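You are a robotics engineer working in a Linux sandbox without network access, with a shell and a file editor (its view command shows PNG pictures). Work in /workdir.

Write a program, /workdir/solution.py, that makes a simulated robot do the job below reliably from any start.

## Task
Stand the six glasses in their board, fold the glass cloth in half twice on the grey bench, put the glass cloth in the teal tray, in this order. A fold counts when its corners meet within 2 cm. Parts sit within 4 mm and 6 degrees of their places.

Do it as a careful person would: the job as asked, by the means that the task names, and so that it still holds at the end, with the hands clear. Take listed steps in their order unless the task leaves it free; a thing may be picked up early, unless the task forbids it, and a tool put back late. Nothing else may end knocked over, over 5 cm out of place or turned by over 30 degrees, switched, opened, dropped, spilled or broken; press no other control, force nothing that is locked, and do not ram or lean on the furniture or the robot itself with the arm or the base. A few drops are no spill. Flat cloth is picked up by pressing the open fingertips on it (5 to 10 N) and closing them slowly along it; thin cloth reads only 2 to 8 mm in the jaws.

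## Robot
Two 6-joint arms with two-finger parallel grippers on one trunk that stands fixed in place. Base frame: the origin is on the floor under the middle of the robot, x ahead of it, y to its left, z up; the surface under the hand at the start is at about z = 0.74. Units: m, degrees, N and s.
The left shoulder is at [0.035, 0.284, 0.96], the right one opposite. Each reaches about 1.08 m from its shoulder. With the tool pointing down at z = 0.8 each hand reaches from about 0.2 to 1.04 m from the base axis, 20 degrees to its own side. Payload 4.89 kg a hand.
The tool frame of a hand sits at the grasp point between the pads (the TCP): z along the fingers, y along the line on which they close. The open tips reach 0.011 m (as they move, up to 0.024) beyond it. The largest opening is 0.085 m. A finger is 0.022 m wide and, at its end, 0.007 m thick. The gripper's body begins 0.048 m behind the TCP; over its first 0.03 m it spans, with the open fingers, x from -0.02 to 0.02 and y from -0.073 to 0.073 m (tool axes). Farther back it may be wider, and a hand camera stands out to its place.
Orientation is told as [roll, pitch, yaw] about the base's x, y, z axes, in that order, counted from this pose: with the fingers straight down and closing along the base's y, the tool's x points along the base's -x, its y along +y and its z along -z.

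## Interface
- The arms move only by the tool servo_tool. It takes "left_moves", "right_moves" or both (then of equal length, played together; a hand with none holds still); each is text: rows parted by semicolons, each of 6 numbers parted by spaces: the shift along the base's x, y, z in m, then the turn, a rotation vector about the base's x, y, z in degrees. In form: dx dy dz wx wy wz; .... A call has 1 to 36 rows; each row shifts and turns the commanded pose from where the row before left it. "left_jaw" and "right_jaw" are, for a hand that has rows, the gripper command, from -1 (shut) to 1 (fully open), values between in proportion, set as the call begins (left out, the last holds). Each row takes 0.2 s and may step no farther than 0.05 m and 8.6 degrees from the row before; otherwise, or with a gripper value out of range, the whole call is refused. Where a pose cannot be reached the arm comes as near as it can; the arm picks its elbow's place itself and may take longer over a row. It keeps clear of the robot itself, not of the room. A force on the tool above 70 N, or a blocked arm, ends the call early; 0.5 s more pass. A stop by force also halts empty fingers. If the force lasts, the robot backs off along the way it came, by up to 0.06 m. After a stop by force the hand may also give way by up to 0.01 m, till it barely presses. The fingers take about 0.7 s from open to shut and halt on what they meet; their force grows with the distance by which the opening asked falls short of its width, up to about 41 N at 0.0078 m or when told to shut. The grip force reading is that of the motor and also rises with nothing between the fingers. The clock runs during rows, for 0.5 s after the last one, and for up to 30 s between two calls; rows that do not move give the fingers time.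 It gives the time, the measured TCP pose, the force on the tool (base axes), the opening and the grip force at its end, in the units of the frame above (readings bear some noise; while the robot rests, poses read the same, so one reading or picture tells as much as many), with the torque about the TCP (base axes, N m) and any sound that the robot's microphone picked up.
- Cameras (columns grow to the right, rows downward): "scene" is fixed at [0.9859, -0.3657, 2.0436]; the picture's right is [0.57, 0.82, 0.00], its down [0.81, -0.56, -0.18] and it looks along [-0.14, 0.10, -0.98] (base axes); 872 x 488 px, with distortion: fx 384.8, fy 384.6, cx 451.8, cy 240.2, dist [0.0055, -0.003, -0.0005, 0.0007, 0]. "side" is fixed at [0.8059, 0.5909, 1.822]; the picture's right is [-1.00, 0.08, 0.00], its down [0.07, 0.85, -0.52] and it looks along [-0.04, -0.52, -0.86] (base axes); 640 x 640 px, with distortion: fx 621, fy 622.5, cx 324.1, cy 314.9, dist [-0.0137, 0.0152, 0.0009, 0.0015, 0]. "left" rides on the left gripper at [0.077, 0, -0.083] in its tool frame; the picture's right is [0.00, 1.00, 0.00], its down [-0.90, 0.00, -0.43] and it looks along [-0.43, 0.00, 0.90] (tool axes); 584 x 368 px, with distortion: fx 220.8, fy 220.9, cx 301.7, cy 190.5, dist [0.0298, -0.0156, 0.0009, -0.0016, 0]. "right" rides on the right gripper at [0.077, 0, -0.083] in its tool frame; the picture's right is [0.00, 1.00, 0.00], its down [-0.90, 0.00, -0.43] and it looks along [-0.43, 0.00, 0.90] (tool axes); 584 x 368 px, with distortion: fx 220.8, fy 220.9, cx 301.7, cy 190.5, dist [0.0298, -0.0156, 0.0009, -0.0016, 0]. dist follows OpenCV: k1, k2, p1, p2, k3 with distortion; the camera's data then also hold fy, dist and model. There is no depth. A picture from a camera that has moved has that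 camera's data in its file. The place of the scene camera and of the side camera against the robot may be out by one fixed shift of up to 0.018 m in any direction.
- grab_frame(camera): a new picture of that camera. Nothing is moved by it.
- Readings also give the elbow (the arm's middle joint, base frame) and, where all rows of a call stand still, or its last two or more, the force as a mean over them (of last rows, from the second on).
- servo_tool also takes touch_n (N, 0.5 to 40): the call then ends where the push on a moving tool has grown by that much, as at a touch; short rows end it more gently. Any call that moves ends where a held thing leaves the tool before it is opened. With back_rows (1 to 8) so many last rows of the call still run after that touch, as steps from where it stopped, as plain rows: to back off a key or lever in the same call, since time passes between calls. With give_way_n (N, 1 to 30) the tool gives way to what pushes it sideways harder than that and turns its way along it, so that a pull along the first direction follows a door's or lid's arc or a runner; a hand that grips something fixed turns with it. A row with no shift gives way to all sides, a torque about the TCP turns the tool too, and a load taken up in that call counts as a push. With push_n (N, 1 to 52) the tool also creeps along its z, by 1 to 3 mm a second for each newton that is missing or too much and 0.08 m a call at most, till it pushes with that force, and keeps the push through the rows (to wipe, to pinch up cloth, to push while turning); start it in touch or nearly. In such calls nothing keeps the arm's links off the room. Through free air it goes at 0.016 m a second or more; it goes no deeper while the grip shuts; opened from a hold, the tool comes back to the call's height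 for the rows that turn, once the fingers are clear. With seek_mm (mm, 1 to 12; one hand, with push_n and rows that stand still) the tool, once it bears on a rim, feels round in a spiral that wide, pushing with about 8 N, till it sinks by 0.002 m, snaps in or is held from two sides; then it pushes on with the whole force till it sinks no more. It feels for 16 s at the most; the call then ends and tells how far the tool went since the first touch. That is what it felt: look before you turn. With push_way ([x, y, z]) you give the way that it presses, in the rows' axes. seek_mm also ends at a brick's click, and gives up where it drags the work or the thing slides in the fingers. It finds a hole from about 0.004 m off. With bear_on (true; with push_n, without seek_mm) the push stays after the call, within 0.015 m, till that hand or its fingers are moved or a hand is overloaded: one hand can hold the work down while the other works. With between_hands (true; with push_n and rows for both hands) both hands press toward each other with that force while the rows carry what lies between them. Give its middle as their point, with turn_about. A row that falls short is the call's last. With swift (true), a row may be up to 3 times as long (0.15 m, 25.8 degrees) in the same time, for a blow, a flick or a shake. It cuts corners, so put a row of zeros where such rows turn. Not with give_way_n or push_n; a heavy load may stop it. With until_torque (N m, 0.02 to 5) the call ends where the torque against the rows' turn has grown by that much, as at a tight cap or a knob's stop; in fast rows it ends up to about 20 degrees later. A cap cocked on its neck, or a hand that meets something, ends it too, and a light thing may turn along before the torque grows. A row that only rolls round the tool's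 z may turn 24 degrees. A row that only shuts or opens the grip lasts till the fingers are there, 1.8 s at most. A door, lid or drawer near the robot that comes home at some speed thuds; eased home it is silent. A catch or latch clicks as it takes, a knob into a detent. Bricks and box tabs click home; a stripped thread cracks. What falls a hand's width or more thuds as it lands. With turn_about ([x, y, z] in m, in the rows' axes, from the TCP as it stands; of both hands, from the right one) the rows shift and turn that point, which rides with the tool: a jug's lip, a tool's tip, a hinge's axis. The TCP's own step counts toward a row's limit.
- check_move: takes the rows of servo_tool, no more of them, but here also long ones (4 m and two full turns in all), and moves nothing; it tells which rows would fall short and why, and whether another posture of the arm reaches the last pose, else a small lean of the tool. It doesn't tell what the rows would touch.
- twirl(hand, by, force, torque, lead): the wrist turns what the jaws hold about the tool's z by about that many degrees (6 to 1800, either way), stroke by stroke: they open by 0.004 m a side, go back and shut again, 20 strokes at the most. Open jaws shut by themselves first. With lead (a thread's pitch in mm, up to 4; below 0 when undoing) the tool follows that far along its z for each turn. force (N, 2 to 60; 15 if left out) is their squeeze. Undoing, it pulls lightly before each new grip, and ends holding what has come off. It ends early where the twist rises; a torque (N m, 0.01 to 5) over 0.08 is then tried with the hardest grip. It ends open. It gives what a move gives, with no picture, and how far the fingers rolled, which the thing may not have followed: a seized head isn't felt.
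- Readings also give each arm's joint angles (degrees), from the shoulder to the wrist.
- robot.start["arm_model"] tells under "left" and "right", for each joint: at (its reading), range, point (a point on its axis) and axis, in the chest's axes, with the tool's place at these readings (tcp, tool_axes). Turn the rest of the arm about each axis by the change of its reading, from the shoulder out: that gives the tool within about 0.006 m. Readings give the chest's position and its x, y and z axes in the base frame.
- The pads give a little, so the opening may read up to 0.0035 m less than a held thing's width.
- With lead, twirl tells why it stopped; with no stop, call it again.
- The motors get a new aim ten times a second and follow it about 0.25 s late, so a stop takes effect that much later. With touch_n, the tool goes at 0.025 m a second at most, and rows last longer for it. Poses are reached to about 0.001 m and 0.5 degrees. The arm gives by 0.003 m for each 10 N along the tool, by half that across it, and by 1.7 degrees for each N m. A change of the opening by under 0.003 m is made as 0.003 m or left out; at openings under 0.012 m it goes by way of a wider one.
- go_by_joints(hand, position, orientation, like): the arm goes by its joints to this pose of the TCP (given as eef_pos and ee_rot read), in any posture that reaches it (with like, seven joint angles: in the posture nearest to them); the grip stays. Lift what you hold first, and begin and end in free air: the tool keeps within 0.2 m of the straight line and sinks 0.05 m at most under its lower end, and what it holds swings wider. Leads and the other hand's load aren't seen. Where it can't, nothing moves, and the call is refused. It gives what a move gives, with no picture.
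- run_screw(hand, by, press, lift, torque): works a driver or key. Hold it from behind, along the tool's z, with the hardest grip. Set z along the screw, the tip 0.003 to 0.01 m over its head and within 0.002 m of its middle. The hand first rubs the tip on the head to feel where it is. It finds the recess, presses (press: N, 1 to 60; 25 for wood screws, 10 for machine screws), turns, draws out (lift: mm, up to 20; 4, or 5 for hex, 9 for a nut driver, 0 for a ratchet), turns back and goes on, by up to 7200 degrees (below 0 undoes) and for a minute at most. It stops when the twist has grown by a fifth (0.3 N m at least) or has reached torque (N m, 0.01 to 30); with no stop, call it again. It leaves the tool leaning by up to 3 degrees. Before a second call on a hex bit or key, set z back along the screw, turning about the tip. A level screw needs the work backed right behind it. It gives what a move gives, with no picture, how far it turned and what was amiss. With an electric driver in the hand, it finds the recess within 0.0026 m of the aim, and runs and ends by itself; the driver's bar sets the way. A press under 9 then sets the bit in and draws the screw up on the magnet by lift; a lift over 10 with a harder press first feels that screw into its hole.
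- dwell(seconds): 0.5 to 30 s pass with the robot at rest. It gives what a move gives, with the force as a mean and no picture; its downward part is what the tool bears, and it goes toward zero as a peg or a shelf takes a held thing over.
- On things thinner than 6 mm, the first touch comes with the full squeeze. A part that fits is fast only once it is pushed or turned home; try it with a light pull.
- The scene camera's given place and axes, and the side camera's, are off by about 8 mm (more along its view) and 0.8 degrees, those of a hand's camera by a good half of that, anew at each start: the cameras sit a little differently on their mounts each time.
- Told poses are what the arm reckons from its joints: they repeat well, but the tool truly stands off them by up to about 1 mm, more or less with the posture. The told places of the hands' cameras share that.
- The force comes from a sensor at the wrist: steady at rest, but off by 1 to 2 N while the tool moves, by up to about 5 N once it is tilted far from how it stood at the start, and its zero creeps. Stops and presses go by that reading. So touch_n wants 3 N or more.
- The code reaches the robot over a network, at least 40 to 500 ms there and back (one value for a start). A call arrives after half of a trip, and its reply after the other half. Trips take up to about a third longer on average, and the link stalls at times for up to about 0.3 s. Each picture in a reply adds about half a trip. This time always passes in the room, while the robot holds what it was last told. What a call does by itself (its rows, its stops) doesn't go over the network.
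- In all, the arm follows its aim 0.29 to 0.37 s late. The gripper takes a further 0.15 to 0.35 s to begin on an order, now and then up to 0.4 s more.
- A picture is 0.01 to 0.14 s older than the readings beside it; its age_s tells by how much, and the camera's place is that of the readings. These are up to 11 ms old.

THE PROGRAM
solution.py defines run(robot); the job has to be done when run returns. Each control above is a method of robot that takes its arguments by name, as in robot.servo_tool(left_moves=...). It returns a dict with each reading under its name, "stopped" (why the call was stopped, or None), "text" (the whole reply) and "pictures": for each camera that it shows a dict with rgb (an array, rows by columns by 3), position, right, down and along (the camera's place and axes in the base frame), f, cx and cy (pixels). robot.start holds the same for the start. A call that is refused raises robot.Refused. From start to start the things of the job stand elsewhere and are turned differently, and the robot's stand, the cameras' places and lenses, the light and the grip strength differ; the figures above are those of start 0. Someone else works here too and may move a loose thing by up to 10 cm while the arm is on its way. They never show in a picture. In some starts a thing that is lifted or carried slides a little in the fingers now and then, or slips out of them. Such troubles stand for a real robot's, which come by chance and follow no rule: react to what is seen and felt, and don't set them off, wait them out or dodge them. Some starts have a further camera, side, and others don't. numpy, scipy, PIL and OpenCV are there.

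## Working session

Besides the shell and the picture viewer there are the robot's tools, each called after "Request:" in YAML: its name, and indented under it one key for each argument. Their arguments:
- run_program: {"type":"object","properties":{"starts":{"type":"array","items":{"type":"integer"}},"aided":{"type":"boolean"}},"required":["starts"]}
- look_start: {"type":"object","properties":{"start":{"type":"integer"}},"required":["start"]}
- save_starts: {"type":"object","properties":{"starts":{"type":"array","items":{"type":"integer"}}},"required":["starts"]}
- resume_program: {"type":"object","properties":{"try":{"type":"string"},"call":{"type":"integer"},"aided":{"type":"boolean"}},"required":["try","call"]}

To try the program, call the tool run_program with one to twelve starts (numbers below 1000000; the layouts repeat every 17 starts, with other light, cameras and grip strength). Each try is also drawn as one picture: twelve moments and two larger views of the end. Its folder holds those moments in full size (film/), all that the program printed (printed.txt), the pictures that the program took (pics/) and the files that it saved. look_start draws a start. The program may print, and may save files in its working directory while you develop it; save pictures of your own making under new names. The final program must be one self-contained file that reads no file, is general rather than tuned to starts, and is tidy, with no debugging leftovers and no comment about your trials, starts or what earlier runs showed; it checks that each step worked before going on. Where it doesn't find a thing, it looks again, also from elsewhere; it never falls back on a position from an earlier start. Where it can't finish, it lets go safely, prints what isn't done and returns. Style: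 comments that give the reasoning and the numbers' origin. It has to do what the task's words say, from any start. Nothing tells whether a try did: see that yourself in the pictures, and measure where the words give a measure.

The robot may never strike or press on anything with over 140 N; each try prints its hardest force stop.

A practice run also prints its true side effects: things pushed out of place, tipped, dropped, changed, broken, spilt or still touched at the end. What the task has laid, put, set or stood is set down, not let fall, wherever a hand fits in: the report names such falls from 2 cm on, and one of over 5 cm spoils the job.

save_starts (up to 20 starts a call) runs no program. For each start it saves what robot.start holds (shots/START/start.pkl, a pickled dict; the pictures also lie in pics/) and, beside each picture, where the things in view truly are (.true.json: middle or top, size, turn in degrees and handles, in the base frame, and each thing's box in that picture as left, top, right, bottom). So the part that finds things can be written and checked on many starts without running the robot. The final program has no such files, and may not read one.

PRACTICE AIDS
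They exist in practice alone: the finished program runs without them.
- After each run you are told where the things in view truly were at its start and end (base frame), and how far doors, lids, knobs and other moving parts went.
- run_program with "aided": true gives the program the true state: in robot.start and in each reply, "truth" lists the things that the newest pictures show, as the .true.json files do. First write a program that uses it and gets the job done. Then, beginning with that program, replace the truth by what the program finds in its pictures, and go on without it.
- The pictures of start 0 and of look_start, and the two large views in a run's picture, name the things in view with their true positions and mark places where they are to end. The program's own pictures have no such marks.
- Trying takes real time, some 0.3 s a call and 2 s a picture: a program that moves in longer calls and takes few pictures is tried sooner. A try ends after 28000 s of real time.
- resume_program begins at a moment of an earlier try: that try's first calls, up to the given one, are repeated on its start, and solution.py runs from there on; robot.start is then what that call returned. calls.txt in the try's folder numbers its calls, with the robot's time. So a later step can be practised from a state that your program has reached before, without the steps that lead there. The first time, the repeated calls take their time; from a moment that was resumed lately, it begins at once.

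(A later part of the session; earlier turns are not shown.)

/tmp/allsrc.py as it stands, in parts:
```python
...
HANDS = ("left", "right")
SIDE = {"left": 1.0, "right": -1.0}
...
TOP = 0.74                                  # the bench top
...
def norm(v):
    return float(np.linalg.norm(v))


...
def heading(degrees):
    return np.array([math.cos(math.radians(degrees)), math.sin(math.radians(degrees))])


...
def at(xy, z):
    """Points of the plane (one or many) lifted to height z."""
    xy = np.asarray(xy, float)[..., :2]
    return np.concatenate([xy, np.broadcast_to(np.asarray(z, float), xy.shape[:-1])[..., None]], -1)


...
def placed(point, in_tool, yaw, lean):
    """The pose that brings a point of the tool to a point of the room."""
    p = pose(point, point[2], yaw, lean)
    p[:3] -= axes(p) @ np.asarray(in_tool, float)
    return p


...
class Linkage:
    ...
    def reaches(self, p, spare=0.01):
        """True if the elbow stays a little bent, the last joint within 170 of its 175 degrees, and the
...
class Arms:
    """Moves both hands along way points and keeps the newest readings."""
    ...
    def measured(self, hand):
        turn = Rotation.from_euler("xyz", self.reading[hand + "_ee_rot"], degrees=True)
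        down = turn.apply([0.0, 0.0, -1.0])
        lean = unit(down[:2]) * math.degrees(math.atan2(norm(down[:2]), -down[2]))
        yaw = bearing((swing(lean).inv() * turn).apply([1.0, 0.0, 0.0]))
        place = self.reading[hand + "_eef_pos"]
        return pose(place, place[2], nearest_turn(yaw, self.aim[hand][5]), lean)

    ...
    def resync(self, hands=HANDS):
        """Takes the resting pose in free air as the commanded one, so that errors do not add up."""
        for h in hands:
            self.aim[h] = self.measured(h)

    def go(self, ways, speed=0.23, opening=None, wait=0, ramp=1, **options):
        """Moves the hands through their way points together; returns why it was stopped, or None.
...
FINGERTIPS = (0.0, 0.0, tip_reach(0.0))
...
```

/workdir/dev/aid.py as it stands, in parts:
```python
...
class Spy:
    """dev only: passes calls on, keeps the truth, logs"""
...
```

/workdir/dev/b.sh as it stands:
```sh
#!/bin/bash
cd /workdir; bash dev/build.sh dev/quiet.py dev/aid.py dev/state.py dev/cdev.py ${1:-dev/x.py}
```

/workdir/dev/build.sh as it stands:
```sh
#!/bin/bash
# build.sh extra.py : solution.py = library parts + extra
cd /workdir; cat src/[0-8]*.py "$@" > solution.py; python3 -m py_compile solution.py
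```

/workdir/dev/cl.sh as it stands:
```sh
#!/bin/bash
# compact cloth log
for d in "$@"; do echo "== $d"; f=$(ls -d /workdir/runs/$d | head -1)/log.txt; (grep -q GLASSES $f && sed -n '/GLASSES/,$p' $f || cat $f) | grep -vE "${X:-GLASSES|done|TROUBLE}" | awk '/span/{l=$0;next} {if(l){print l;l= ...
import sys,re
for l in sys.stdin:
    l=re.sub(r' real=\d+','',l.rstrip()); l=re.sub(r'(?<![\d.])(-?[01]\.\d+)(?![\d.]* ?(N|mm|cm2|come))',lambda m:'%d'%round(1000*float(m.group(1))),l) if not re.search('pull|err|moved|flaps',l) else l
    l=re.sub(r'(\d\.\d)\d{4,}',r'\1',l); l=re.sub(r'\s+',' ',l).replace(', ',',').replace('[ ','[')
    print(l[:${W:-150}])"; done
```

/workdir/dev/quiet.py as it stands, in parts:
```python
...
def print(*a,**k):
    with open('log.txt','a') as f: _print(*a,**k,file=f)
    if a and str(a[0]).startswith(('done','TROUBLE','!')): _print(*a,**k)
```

View /workdir/pics/a.png

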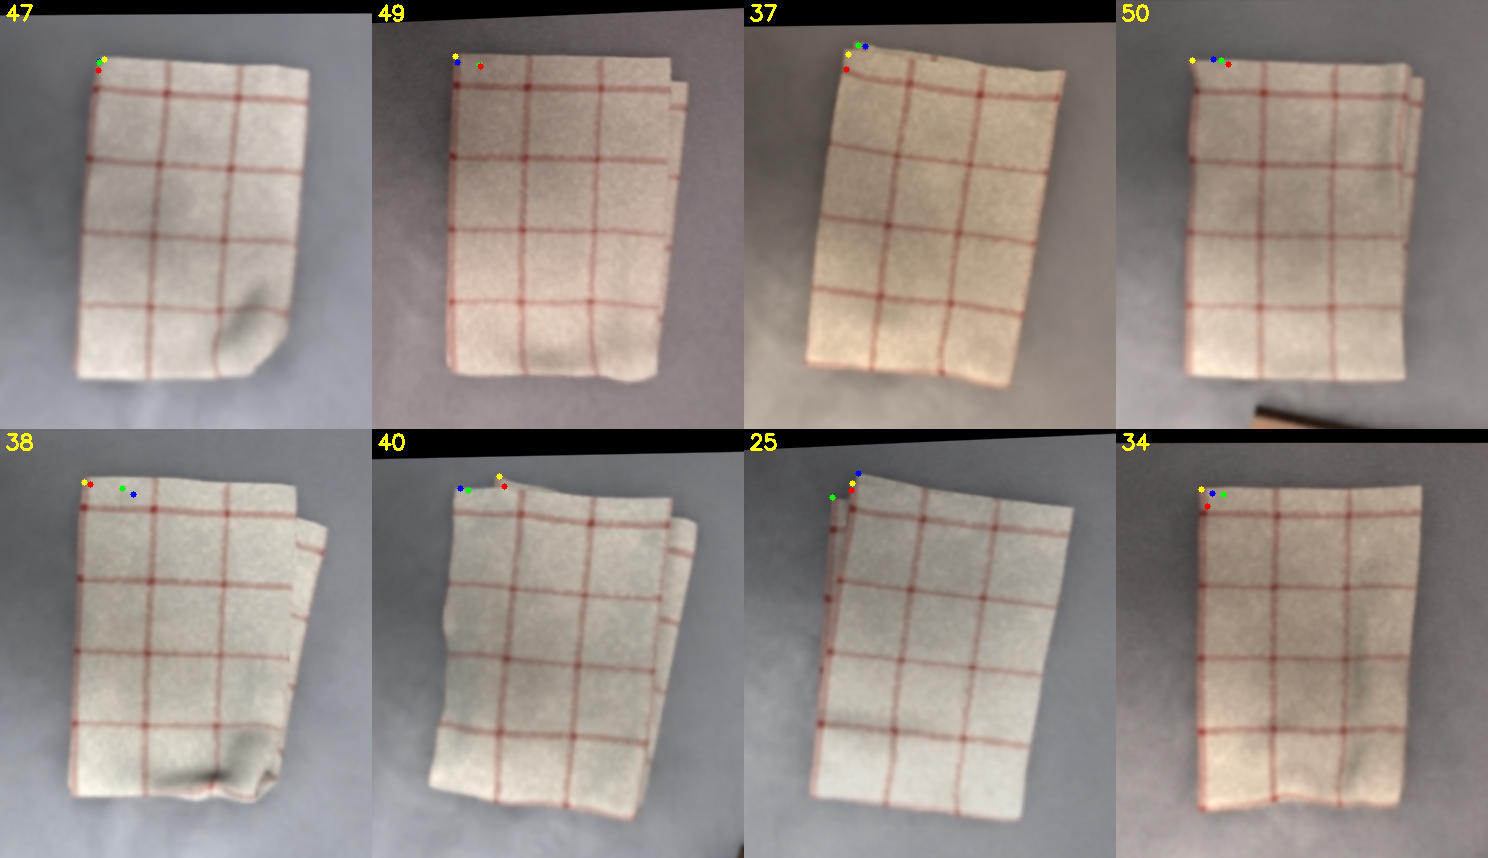

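```bash
cd /workdir; for r in 019 020 021 022 023 024 025 026 027 028 029 030 031 032 033 034 035 036 037; do echo "$r: $(head -c 150 runs/${r}_start0/calls.txt | head -2 | tr '\n' ' ' | cut -c1-60) | $(grep -E 'max [0-9]+' runs/${r}_start0/printed.txt | tail -2 | sed -E 's/ top.*//' | tr '\n' ' ' | cut -c1-170)"; done; sed -n '/^def run/,$p' runs/036_start0/solution.py | cut -c1-200
```

```text
019: 1 2.2 s servo_tool 2 2.2 s grab_frame  | 
020: 1 2.2 s servo_tool 2 2.2 s grab_frame  | fast up    [14] x[ 6  2  0 -8] y[ 3  4 -3 -5] z[ 2  0 -1 -2] max 17 fast       [16] x[ 8  1 -4 -7] y[ 5  5 -2 -8] z[ 1  1  0 -1] max 19 
021: 1 2.2 s servo_tool 2 2.2 s grab_frame  | open       [12] x[ 5  0 -6  2] y[ 217  215 -216 -216] z[-3 -4  4  2] max 432 swept      [14] x[ 5  0 -6  2] y[ 217  215 -216 -216] z[-3 -4  4  2] max 432 
022: 1 2.2 s servo_tool 2 2.2 s grab_frame  | laid       [15] x[ 21  16 -24 -14] y[ 200  198 -199 -198] z[-2 -3  4  3] max 402 free       [18] x[ 36   3 -25 -16] y[ 177  204 -191 -190] z[-3 -3  4  3] max 396 
023: 1 2.2 s servo_tool 2 2.2 s grab_frame  | 
024: 1 2.2 s servo_tool 2 2.2 s grab_frame  | laid       [13] x[ 5 -9 -4  6] y[17 -2 -8 -7] z[-3 -3  3  3] max 27 free       [16] x[ 6 -9 -3  5] y[17 -2 -8 -6] z[-3 -3  3  3] max 27 
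025: 1 2.2 s servo_tool 2 2.2 s grab_frame  | drag       [6] x[ 5 -9 -3  6] y[16 -2 -8 -6] z[-3 -3  3  4] max 27 free       [9] x[  4 -11  -4  11] y[ 14  -4 -10  -1] z[-3 -3  3  3] max 26 
026: 1 2.2 s servo_tool 2 2.2 s grab_frame  | 
027: 1 2.2 s servo_tool 2 2.2 s grab_frame  | up         [12] x[ 2 -4 -3  5] y[  6   6   0 -12] z[ 1 -4 -3  5] max 22 {'s1': 4}  [14] x[ 4 -7 -3  6] y[14 -4 -8 -3] z[-3 -3  3  4] max 24 
028: 1 2.2 s servo_tool 2 2.2 s grab_frame  | 
029: 1 2.2 s servo_tool 2 2.2 s grab_frame  | r45        [4] x[ 11   3  -4 -12] y[  3   5   2 -10] z[ 0  2 -1 -1] max 26 free       [7] x[ 12   3  -3 -11] y[  3   5   1 -11] z[ 1  2 -1 -1] max 27 
030: 1 2.2 s servo_tool 2 2.2 s grab_frame  | open       [12] x[ 3 -5 -4  7] y[ 20  27 -24 -23] z[12 -1 -4 -5] max 52 swept      [14] x[-1 -3 -3  8] y[ 12  30 -21 -20] z[19 -5 -7 -8] max 51 
031: 1 2.2 s servo_tool 2 2.2 s grab_frame  | end        [26] x[ 25 -18 -11   3] y[  1  22 -12 -11] z[-3 -2  2  2] max 48 
032: 1 2.2 s servo_tool 2 2.2 s grab_frame  | up         [17] x[  7   4 -11  -2] y[ 5  4 -3 -7] z[ 0 -4 -1  7] max 20 [3, 1.5, 1.2]25 [19] x[ 4 -1 -7  2] y[10 -1 -7 -1] z[-4 -4  2  5] max 21 
033: 1 2.2 s servo_tool 2 2.2 s grab_frame  | laid       [13] x[-80 -73  44 109] y[ 90  57 -61 -85] z[-2 -2  2  2] max 258 free       [16] x[-82 -75  40 115] y[ 91  58 -62 -87] z[-2 -2  2  2] max 266 
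034: 1 2.2 s servo_tool 2 2.2 s grab_frame  | laid       [13] x[-18  -8  -1  28] y[ 6 -7 -1  2] z[0 0 0 1] max 46 free       [16] x[-23 -12  -4  38] y[ 7 -7 -1  0] z[0 1 0 0] max 61 
035: 1 2.2 s servo_tool 2 2.2 s grab_frame  | upright    [15] x[-11   5   3   3] y[ 3 -9  0  7] z[-1 -1  0  2] max 20 free       [18] x[-12   2   5   7] y[ 5 -9 -1  5] z[-2 -2  1  2] max 20 
036: 1 2.2 s servo_tool 2 2.2 s grab_frame  | down       [13] x[  5   7   0 -12] y[-4  2  5 -2] z[-1 -4 -1  7] max 23 (0.02, 30) [15] x[ 5 -1 -3  0] y[-6  0  4  1] z[-5 -4  3  4] max 15 
037: 1 2.2 s servo_tool 2 2.2 s grab_frame  | down       [13] x[-4 -5  0 10] y[ 0 -2  6 -4] z[ 2  0  0 -3] max 16 (0.02, 30) [15] x[-1  1  2  0] y[ 3 -2  1 -4] z[ 3  2 -2 -3] max 9 
def run(robot):
    robot=Spy(robot); A=Arms(robot); A.aim['right'][5]=near_yaw(A.aim['right'][5],180,360)
    PT={'right':-8,'left':-24}
    P=lambda x,z,b=0,a=0:{h:rolled(tip_pose(np.array([x,-0.05])+0.044*heading(b)*SIDE[h],TOP+0.004+z,b-180 if h=='left' else b,PT[h]),heading(0),a) for h in HANDS}
    P=lambda x,z,b=90,a=0:{h:rolled(tip_pose(np.array([x,-0.05])+0.044*heading(b)*SIDE[h],TOP+0.004+z,b-180 if h=='left' else b,PT[h]),heading(0),a) for h in HANDS}
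    W=[P(0.6,0.25,180),P(0.52,0.25,135),P(0.44,0.25,90)]
    A.go({h:[w[h] for w in W] for h in HANDS},speed=0.12,ramp=3)
    for z0,z1,a in ((0.012,0.006,0),(0.08,0.006,0),(0.02,0.012,30)):
        A.go(P(0.45,z0,90,a),speed=0.15,ramp=3,wait=2); brief(robot,'down')
        A.go(P(0.735,z1,90,a),speed=0.12,ramp=2); brief(robot,str((z0,a)))
        A.go({h:[P(0.6,0.2)[h],P(0.45,0.24)[h]] for h in HANDS},speed=0.2,ramp=2)
```

```bash
cd /workdir; sed -n '/^def run/,$p' runs/032_start0/solution.py | cut -c1-220; cat runs/032_start0/printed.txt | cut -c1-130; sed -n '/^def run/,$p' runs/037_start0/solution.py | cut -c1-220; ls runs/036_start0/pics runs/036_start0/film | tr '\n' ' '
```

```text
def run(robot):
    robot=Spy(robot); A=Arms(robot); A.aim['right'][5]=near_yaw(A.aim['right'][5],180,360)
    far,near='right','left'; PT={far:-8,near:-24}; Y={far:180,near:0}; u=heading(90); O=np.array([0.61,-0.15])
    P=lambda d,z,a:{h:rolled(tip_pose(O+(0.044 if h==far else -0.044)*heading(0)+d*u,TOP+0.004+z,Y[h],PT[h]),u,a) for h in HANDS}
    for kw,a in ((dict(s1=1.5,s2=1.2),0),(dict(s1=3),25),(dict(s1=3),42),(dict(s1=1.5,s2=1.2),42),(dict(s1=3,s2=1.5,s3=1.2),25)):
        pts=glide(0.203,0.005+0.009*a/45,**kw); ok=all(A.linkage[h].reaches(P(*p,a)[h]) for p in pts for h in HANDS)
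        if not ok: print('skip',kw,a); continue
        A.go(P(*pts[0],a),speed=0.12,ramp=3,wait=3); brief(robot,'up')
        A.go({h:[P(*p,a)[h] for p in pts[1:]] for h in HANDS},speed=0.12,ramp=1); brief(robot,str(list(kw.values()))+str(a))
        A.go(P(0.06,0.17,a),speed=0.15)
up         [2] x[ 4 -6 -4  7] y[ 3  9 -2 -9] z[ 0 -2 -2  4] max 23 top 0.974 [ 0.66  -0.168  0.751]
[1.5, 1.2]0 [4] x[ 8 -8 -3  4] y[ 21   2  -8 -13] z[-2 -2  2  3] max 35 top 0.767 [ 0.657 -0.153  0.743]
up         [7] x[  7   3 -11   0] y[ 3  4  0 -8] z[-1 -4 -2  6] max 18 top 0.973 [ 0.666 -0.185  0.752]
[3]25      [9] x[ 5 -2 -8  4] y[12 -2 -7 -2] z[-3 -3  2  4] max 24 top 0.770 [ 0.67  -0.129  0.744]
skip {'s1': 3} 42
up         [12] x[  9   5 -12  -3] y[  7   7   1 -14] z[-1 -4 -1  8] max 26 top 0.969 [ 0.67  -0.168  0.752]
[1.5, 1.2]42 [14] x[ 12   7 -12  -5] y[13 -2 -5 -7] z[-4 -4  3  4] max 30 top 0.775 [ 0.668 -0.156  0.745]
up         [17] x[  7   4 -11  -2] y[ 5  4 -3 -7] z[ 0 -4 -1  7] max 20 top 0.972 [ 0.669 -0.185  0.752]
[3, 1.5, 1.2]25 [19] x[ 4 -1 -7  2] y[10 -1 -7 -1] z[-4 -4  2  5] max 21 top 0.771 [ 0.677 -0.083  0.745]
def run(robot):
    robot=Spy(robot); A=Arms(robot); h='right'
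    P=lambda x,z,a=0:{h:rolled(tip_pose((x,-0.08),TOP+0.002+z,90,0),heading(0),a)}
    A.go(P(0.44,0.25),speed=0.12,ramp=3)
    for z0,z1,a in ((0.012,0.006,0),(0.06,0.006,0),(0.02,0.012,30)):
        A.go(P(0.45,z0,a),speed=0.15,ramp=3,wait=2); brief(robot,'down')
        A.go(P(0.735,z1,a),speed=0.12,ramp=2); brief(robot,str((z0,a)))
        if not a: A.go({h:[P(0.6,0.2)[h],P(0.45,0.24)[h]]},speed=0.2,ramp=2)
runs/036_start0/film: 00_244s.png 01_244s.png 02_260s.png 03_260s.png 04_260s.png 05_260s.png 06_277s.png 07_277s.png 08_277s.png 09_277s.png 10_280s.png 11_280s.png  runs/036_start0/pics: 177_side.json 177_side.png 180_side.json 180_side.png 182_side.json 182_side.png 186_side.json 186_side.png 188_side.json 188_side.png 191_side.json 191_side.png 194_side.json 194_side.png 
```

```bash
cd /workdir; ls -d runs/047*; head -3 runs/047*/calls.txt; tail -2 runs/047*/calls.txt; cat runs/047*/log.txt | cut -c1-150; grep -n -E "^(24[0-5]|25[3-9]) " runs/046_start47/calls.txt | cut -c1-60
```

```text
runs/047_start12
1 1.6 s servo_tool
2 1.7 s grab_frame
3 2.0 s grab_frame
277 475.7 s servo_tool
278 477.3 s servo_tool
  pinch w45 right 2.0 mm 5.8 N true [-349 -358   71   59] moved [11 14  1 -3]
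   f 5.5 off 0.15
  pinch w35 right 2.0 mm 8.5 N true [-289 -296  124  108] moved [ 9 11 -2 -8]
   f 8 off 0.09
  pinch w58 right 3.2 mm 8.9 N true [-217 -221  159  145] moved [ 19  22 -26 -26]
   f 8 off 0.03
  pinch w45 right 3.2 mm 9.4 N true [-152 -151  238  224] moved [18 23  0  0]
   f 10 off -0.03
  pinch w35 right 4.7 mm 9.6 N true [-106  -93  296  282] moved [ 3 16  0  0]
   f 10 off -0.09
  pinch w45 right 2.5 mm 8.1 N true [-38 -39 355 341] moved [14  7  0  0]
   f 8 off -0.15
done 58 477.3
240:240 458.2 s servo_tool
241:241 458.4 s grab_frame
242:242 458.6 s grab_frame
243:243 461.9 s servo_tool
244:244 464.3 s servo_tool
245:245 464.5 s grab_frame
253:253 479.0 s grab_frame
254:254 483.5 s servo_tool
255:255 486.9 s servo_tool
256:256 491.8 s servo_tool
257:257 492.0 s grab_frame
258:258 494.2 s servo_tool
259:259 496.6 s servo_tool
```

```bash
cd /workdir; for r in 042 043 044; do echo $r $(wc -l < runs/${r}_start12/calls.txt) $(diff <(head -220 runs/047_start12/calls.txt) <(head -220 runs/${r}_start12/calls.txt) | grep -c '^<'); done; sed -n '218,222p' runs/047_start12/calls.txt; cat dev/mock2.py dev/t_cl.py dev/lay.py; cat dev/mock.py
```

```text
042 143 98
043 254 0
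044 303 15
218 381.7 s servo_tool
219 381.9 s grab_frame
220 382.1 s grab_frame
221 382.3 s grab_frame
222 385.4 s servo_tool
"""dev: drives the cloth's steps on a kinematic stand-in with a made-up sheet"""
import sys,re,runpy,os
os.chdir('/tmp'); src=open('/workdir/dev/mock.py').read().replace("runpy.run_path('/workdir/solution.py')['run'](Mock())","")
exec(src); G={}; exec(compile(open('/workdir/solution.py').read(),'solution.py','exec'),G); globals().update({k:v for k,v in G.items() if k[0]!='_'})
G['print']=print=__builtins__.print
sys.path.insert(0,'/workdir/dev'); import lay
r=Spy(Mock()); A=Arms(r); E=Eyes(A); B=Bench(A,E); L=lay.layout(s); B.board,B.tray,B.edge,B.left=L.board,L.tray,L.edge,L.left
m=np.array([B.edge+0.18,0.0]); shape=[rectangle((*m,90),(LONG,SHORT))]
Bench.cloth_map=lambda self,views,grid,z:(grid.fill(shape[0])*1.0,np.ones(grid.shape,bool))
Cloth.lopsided=lambda self,h,o,f=Cloth.lopsided:f(self,h,o) and False
Arms.width=lambda self,h:max(0.005,self.reading[h+'_grip_width']); Cloth.dev=lambda *a,**k:None
C=Cloth(A,E,B); C.fold_along(C.spread()); sh=C.find()
for f in (lambda:C.fold_on_diagonal(sh),lambda:C.spread_by(sh,sh.long_edge())):
    try: f()
    except Mishap as e: print(e); C.set_down()
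shape[0]=rectangle((*m,90),(LONG,SHORT/2)); crease=C.fold_across(C.find()); C.find(); C.dev_close(); C.lay_in_tray(crease); C.holding=['right']; C.drop_tail(m); print('ok',r.t)
import sys; sys.path.insert(0,'/workdir/dev')
from lay import *
for s in range(17):
    B=layout(s); C=Cloth(None,None,B); print(s)
    C.lane(0.49,0.21,0.05,0.1); C.lane(0.385,0.25,0.05,LONG/2); C.lane(0,0.196,0.05,SHORT/4,B.tray[1]+np.array([0.44,0.49]))
import sys; sys.path.insert(0,'/workdir/dev')
from lib import *
import json,glob
def layout(s):
    T={}
    for f in glob.glob('/workdir/shots/%d/pics/*.true.json'%s):
        d=json.load(open(f))
        for t in (d if isinstance(d,list) else d['things']): T[t['name']]=t
    B=Bench(None,None); b=T['tasting board']; t=T['linen tray']; g=T['grey bench']['top']
    B.board=np.array([*b['centre'][:2],b['yaw']]); B.tray=np.array([*t['top'][:2],t['yaw']]); B.edge=g[0]-0.34; B.left=g[1]+0.59
    return B
if __name__=='__main__':
  ims=[]
  for s in range(17):
    B=layout(s); C=Cloth(None,None,B)
    print(s,'edge %.2f'%B.edge,'W',np.round(C.lane(0.261,0.28),3),'flat',np.round(C.lane(0.216,0.3),3),'tail',np.round(C.lane(0.1,0.33),3))
    R=C.room()>0; im=np.dstack([R*200]*3).astype(np.uint8)[35:240,10:400]; im=np.ascontiguousarray(im[::-1,::-1]); cv2.putText(im,str(s),(5,20),0,0.6,(0,255,255),2); ims.append(im)
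  ims+=[ims[0]*0]*3
  cv2.imwrite('/workdir/pics/m.png',np.vstack([np.hstack(ims[i:i+4]) for i in range(0,20,4)]))
"""dev: kinematic stand-in, to catch plain errors. usage: python3 dev/mock.py [start]"""
import sys,pickle,json,runpy,numpy as np
from scipy.spatial.transform import Rotation as R
sys.path.insert(0,'/workdir/dev')
s=int(sys.argv[1]) if len(sys.argv)>1 else 0
class Mock:
    class Refused(Exception): pass
    def __init__(m):
        m.start=pickle.load(open(f'/workdir/shots/{s}/start.pkl','rb')); T=[]
        for c in ('scene',): T+=json.load(open(f'/workdir/shots/{s}/pics/000_{c}.true.json'))['things']
        m.start['truth']=T; m.o=dict(m.start); m.o['stopped']=None; m.n=0
    def servo_tool(m,**k):
        o=dict(m.o); n=0
        for h in('left','right'):
            if h+'_moves' in k:
                rows=np.array([[float(v) for v in r.split()] for r in k[h+'_moves'].split(';')]); assert len(rows)<=36; n=len(rows)
                assert np.linalg.norm(rows[:,:3],axis=1).max()<=0.0501*(3 if k.get('swift') else 1) and np.linalg.norm(rows[:,3:],axis=1).max()<=8.6*(3 if k.get('swift') else 1),rows
                r=R.from_euler('xyz',o[h+'_ee_rot'],degrees=True)
                for w in rows[:,3:]: r=R.from_rotvec(w,degrees=True)*r
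                o[h+'_eef_pos']=list(np.array(o[h+'_eef_pos'])+rows[:,:3].sum(0)); o[h+'_ee_rot']=list(r.as_euler('xyz',degrees=True))
                if h+'_jaw' in k: o[h+'_grip_width']=max(0.002,(k[h+'_jaw']+1)/2*0.085)
        o['t']+=0.2*n+0.6; m.o=o; m.n+=1; assert m.n<3000; return o
    def dwell(m,seconds): m.o['t']+=seconds; return m.o
    def grab_frame(m,camera): return dict(pictures={camera:m.start['pictures'][camera]},truth=m.start['truth'],stopped=None,text='')
runpy.run_path('/workdir/solution.py')['run'](Mock())
```

```bash
cd /workdir; cp -r src old/src_v2; cat dev/ed.py; cat > dev/x_clear.py <<'E'
def run(robot):
    robot=Spy(robot); A=Arms(robot)
    def P(m,b,pl,pr,half,z=0.13):
        return {h:placed(at(np.array(m)+SIDE[h]*half*heading(b),TOP+z),FINGERTIPS,b-180*(h=='left'),k*heading(b-180*(h=='left'))) for h,k in(('left',pl),('right',pr))}
    A.go(P((0.6,0),45,16,24,0.1)); 
    for m in ((0.57,-0.06),(0.57,0.15),(0.72,0.15),(0.72,-0.06)):
        for pl,pr in ((8,24),(8,16),(0,24),(0,16),(8,8)):
            G=P(m,0,pl,pr,0.048); st=A.go(G,wait=2)
            print('!',m,pl,pr,[A.linkage[h].reaches(G[h]) for h in HANDS],[np.round(1000*norm(A.measured(h)[:3]-G[h][:3])) for h in HANDS],np.round([norm(A.measured(h)[3:5]-G[h][3:5]) for h in HANDS]),(st or '')[:100]); A.resync()
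            if st: break
        A.go(P(m,0,8,30,0.07))
    for pl,pr in ((8,24),(8,16),(8,8),(0,8),(0,0)):
        if pl==8 and pr==24: A.go(P((0.55,0),45,8,24,0.06))
        G=P((0.42,0.0),90,pl,pr,0.048); st=A.go(G,wait=2)
        print('! side',pl,pr,[np.round(1000*norm(A.measured(h)[:3]-G[h][:3])) for h in HANDS],(st or '')[:100]); A.resync()
        if st: break
E
bash dev/b.sh dev/x_clear.py; cat dev/quiet.py
```

```text
def sub(f,a,b):
    f='/workdir/'+f; s=open(f).read(); assert s.count(a)==1,(f,s.count(a),a); open(f,'w').write(s.replace(a,b))
def between(f,a,b,new):
    f='/workdir/'+f; s=open(f).read(); i=s.index(a); j=s.index(b,i) if b else len(s); open(f,'w').write(s[:i]+new+s[j:])

_print=print
def print(*a,**k):
    with open('log.txt','a') as f: _print(*a,**k,file=f)
    if a and str(a[0]).startswith(('done','TROUBLE','!')): _print(*a,**k)
```

Request:
run_program:
  starts: [0]
  aided: true

```text
start 0: the program ran to its end; ended at 58 s after 31 calls; force stops 0; side effects: none; picture: runs/048_start0/film.png
truly, at the start (base frame, m): tasting board middle [0.894, 0.167, 0.75], turned -154.0 degrees; tasting glass middle [0.617, -0.039, 0.77], turned -131.0 degrees; tasting glass middle [0.7, 0.235, 0.77], turned 172.0 degrees; tasting glass middle [0.541, 0.29, 0.77], turned -137.0 degrees; tasting glass middle [0.581, 0.105, 0.77], turned -35.0 degrees; tasting glass middle [0.691, 0.316, 0.77], turned -8.0 degrees; tasting glass middle [0.746, -0.007, 0.77], turned -59.0 degrees; glass cloth middle [0.657, -0.157, 0.761], its own corners [[0.655, -0.058, 0.755], [0.741, -0.105, 0.742], [0.697, -0.145, 0.794], [0.507, -0.246, 0.744]], 26% lying open; grey bench top [0.83, -0.15, 0.74], turned -90.0 degrees; linen tray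 top [0.722, -0.43, 0.744], turned -93.0 degrees; teal tray middle [0.722, -0.43, 0.752], turned -93.0 degrees
truly, at the end (base frame, m): tasting board middle [0.894, 0.167, 0.75], turned -154.0 degrees; tasting glass middle [0.617, -0.039, 0.77], turned -131.0 degrees; tasting glass middle [0.7, 0.235, 0.77], turned 172.0 degrees; tasting glass middle [0.541, 0.29, 0.77], turned -137.0 degrees; tasting glass middle [0.581, 0.105, 0.77], turned -35.0 degrees; tasting glass middle [0.691, 0.316, 0.77], turned -8.0 degrees; tasting glass middle [0.746, -0.007, 0.77], turned -59.0 degrees; glass cloth middle [0.657, -0.157, 0.761], its own corners [[0.655, -0.058, 0.755], [0.741, -0.105, 0.742], [0.697, -0.145, 0.794], [0.507, -0.246, 0.744]], 26% lying open; grey bench top [0.83, -0.15, 0.74], turned -90.0 degrees; linen tray top [0.722, -0.43, 0.744], turned -93.0 degrees
! (0.57, -0.06) 8 24 [np.True_, np.True_] [np.float64(1.0), np.float64(1.0)] [0. 0.] 
! (0.57, -0.06) 8 16 [np.True_, np.True_] [np.float64(1.0), np.float64(1.0)] [0. 0.] 
! (0.57, -0.06) 0 24 [np.True_, np.True_] [np.float64(1.0), np.float64(1.0)] [0. 0.] 
! (0.57, -0.06) 0 16 [np.True_, np.True_] [np.float64(0.0), np.float64(0.0)] [0. 0.] 
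! (0.57, -0.06) 8 8 [np.True_, np.True_] [np.float64(1.0), np.float64(0.0)] [0. 0.] 
! (0.57, 0.15) 8 24 [np.True_, np.True_] [np.float64(1.0), np.float64(1.0)] [0. 0.] 
! (0.57, 0.15) 8 16 [np.True_, np.True_] [np.float64(1.0), np.float64(1.0)] [0. 0.] 
! (0.57, 0.15) 0 24 [np.True_, np.True_] [np.float64(1.0), np.float64(0.0)] [0. 0.] 
! (0.57, 0.15) 0 16 [np.True_, np.True_] [np.float64(1.0), np.float64(3.0)] [0. 6.] 
! (0.57, 0.15) 8 8 [np.True_, np.True_] [np.float64(2.0), np.float64(6.0)] [ 4. 13.] 
! (0.72, 0.15) 8 24 [np.True_, np.True_] [np.float64(1.0), np.float64(1.0)] [0. 0.] 
! (0.72, 0.15) 8 16 [np.True_, np.True_] [np.float64(1.0), np.float64(1.0)] [0. 0.] 
! (0.72, 0.15) 0 24 [np.True_, np.True_] [np.float64(1.0), np.float64(0.0)] [2. 0.] 
! (0.72, 0.15) 0 16 [np.True_, np.True_] [np.float64(1.0), np.float64(3.0)] [1. 6.] 
! (0.72, 0.15) 8 8 [np.True_, np.True_] [np.float64(1.0), np.float64(5.0)] [ 2. 12.] 
! (0.72, -0.06) 8 24 [np.True_, np.True_] [np.float64(1.0), np.float64(0.0)] [0. 0.] 
! (0.72, -0.06) 8 16 [np.True_, np.True_] [np.float64(1.0), np.float64(1.0)] [0. 0.] 
! (0.72, -0.06) 0 24 [np.True_, np.True_] [np.float64(1.0), np.float64(1.0)] [0. 0.] 
! (0.72, -0.06) 0 16 [np.True_, np.True_] [np.float64(1.0), np.float64(1.0)] [0. 1.] 
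! (0.72, -0.06) 8 8 [np.True_, np.True_] [np.float64(1.0), np.float64(3.0)] [2. 8.] 
! side 8 24 [np.float64(1.0), np.float64(0.0)] 
! side 8 16 [np.float64(1.0), np.float64(1.0)] 
! side 8 8 [np.float64(1.0), np.float64(0.0)] 
! side 0 8 [np.float64(0.0), np.float64(1.0)] 
! side 0 0 [np.float64(3.0), np.float64(2.0)]
```

```bash
cd /workdir; W=170 bash dev/cl.sh 046_start28 | tail -14; tail -8 runs/046_start28/calls.txt | cut -c1-120;  W=170 bash dev/cl.sh 046_start48 | grep -vE "moved|pinch w"| cut -c1-150
```

```text
[195 t=348] found [[760,72,750],[822,9,741],[804,-22,783],[684,-133,741]] open 240 top 800
 flat? crooked 52 depth 0..0.171 width [0. 0. 0. 93 123 178 233 248 266]
 corner [796 49] 66
 pinch w35 right 2.9 mm 7.1 N
[206 t=373] tail [[926,-247,789],[932,-246,914],[779,-138,741],[713,-111,741]] open 280 top 992
 tail [713 -113] 98 length 274
[215 t=392] found gaps [-10 20 5]@[932 -271] [-65 26 2]@[714 -113] open 320 top 812
 corner [735 -132] -50
 pinch w35 right 1.4 mm 6.9 N
[226 t=420] tail [[719,-116,741],[621,-108,758],[842,-195,745],[957,-255,929]] open 380 top 965
 tail [620 -109] 120 length 359
 pinch w35 left 1.4 mm 9.5 N
!mishap the cloth slipped from the fingers
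 [236 t=441.2] STOP stopped in row 12 (left hand): the force on the tool passed its limit at 70 N (the reading
229 427.3 s servo_tool
230 427.4 s grab_frame
231 429.1 s servo_tool
232 430.1 s servo_tool
233 431.6 s servo_tool
234 433.9 s servo_tool
235 438.2 s servo_tool
236 441.2 s servo_tool
== 046_start48
[117 t=258] found [[751,1,750],[813,-79,742],[763,-105,784],[615,-157,741]] open 250 top 797
 flat? crooked 46 depth 0..0.173 width [0. 0. 0. 138 172 217 232 252 234]
 corner [745 -25 ] 90
[128 t=289] tail [[901,-364,948],[919,-320,845],[629,-293,741],[711,-262,769]] open 180 top 993
 tail [630 -293] 72 length 271
[137 t=312] found [[904,-324,769],[950,-292,753],[630,-294,741],[711,-262,769]] open 210 top 811
 corner [665 -296] 6
[148 t=344] tail [[577,-154,741],[622,-349,741],[923,-365,967],[883,-320,741]] open 360 top 970
 tail [578 -152] 105 length 372
 span 0.482 pull 1.7
[168 t=384] taut [[606,248,1080],[612,60,852],[604,-298,1077],[589,-129,883]] open 120 top 1082
 lane y -10 inside 50 room 12 slant 0
[172 t=397] drawn [[746,255,758],[530,71,741],[744,-286,755],[560,-119,760]] open 560 top 760
[177 t=407] found [[758,244,754],[531,69,741],[752,-286,742],[559,-122,760]] open 590 top 760
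 flaps [[[0.531,0.07],[0.756,-0.287]],[[0.552,-0.122],[0.758,0.248]]] [-0.07 0.93] 0.424 119.0
 span 0.365 pull 2.2
[188 t=435] taut [[625,203,1076],[629,193,845],[612,-226,800],[589,-188,1058]] open 120 top 1088
 lane y -130 inside 50 room 2 slant 0
[192 t=449] drawn [[808,87,755],[567,94,741],[517,-335,746],[769,-295,754]] open 840 top 768
[197 t=459] found [[804,95,741],[567,94,741],[519,-335,746],[781,-299,762]] open 890 top 763
 flat? crooked 12 depth 181..0.305 width [412 416 419 420 422 427 432 434 436]
 span 0.422 pull 3.1
[212 t=493] taut [[592,195,806],[594,187,1044],[605,-252,1069],[609,-223,812]] open 80 top 1082
!mishap the hands do not hold the corners that they should
 lane y -30 inside 60 room 84 slant 0
[224 t=519] found [[603,106,741],[627,163,744],[611,-248,741],[611,-113,741]] open 310 top 776
 flat? crooked 53 depth 0..0.136 width [0. 0. 0. 64 230 345 384 398 393]
 corner [653 145] 67
[234 t=551] tail [[918,-306,833],[906,-342,944],[632,-298,758],[604,-266,741]] open 300 top 981
 tail [605 -265] 116 length 302
[243 t=574] found gaps [14 -21 11]@[899 -275] [27 -32 17]@[604 -266] open 320 top 795
 corner [628 -262] 10
[254 t=609] tail [[527,-190,741],[608,-180,751],[917,-337,949],[760,-292,756]] open 330 top 965
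 tail [527 -190] 101 length 400
 span 0.522 pull 1.5
[276 t=657] taut [[607,264,1062],[632,148,981],[616,-280,1045],[584,-124,885]] open 200 top 1081
 lane y -20 inside 50 room 15 slant 0
[280 t=670] drawn [[745,262,741],[566,118,741],[719,-280,741],[550,-119,757]] open 530 top 760
[285 t=680] found [[730,245,741],[568,115,741],[725,-281,741],[548,-123,756]] open 550 top 762
```

```bash
cd /workdir; tail -5 runs/046_start28/log.txt | cut -c1-400; ls runs/046_start28/film | tail -4; python3 - <<'E'
import cv2,glob,numpy as np
F=sorted(glob.glob('/workdir/runs/046_start28/film/*.png'))[-3:]
cv2.imwrite('/workdir/pics/a.png',np.hstack([cv2.resize(cv2.imread(f),None,fx=0.7,fy=0.7) for f in F[-2:]]))
E
```

```text
  pinch w35 left 1.4 mm 9.5 N
!mishap the cloth slipped from the fingers
   [236 t=441.2] STOP stopped in row 12 (left hand): the force on the tool passed its limit at 70 N (the reading
TROUBLE an arm was stopped on its way: stopped in row 12 (left hand): the force on the tool passed its limit at 70 N (the readings are from after the stop); the commanded pose is now the measured one
done 236 441.2
08_257s.png
09_322s.png
10_374s.png
11_441s.png
```

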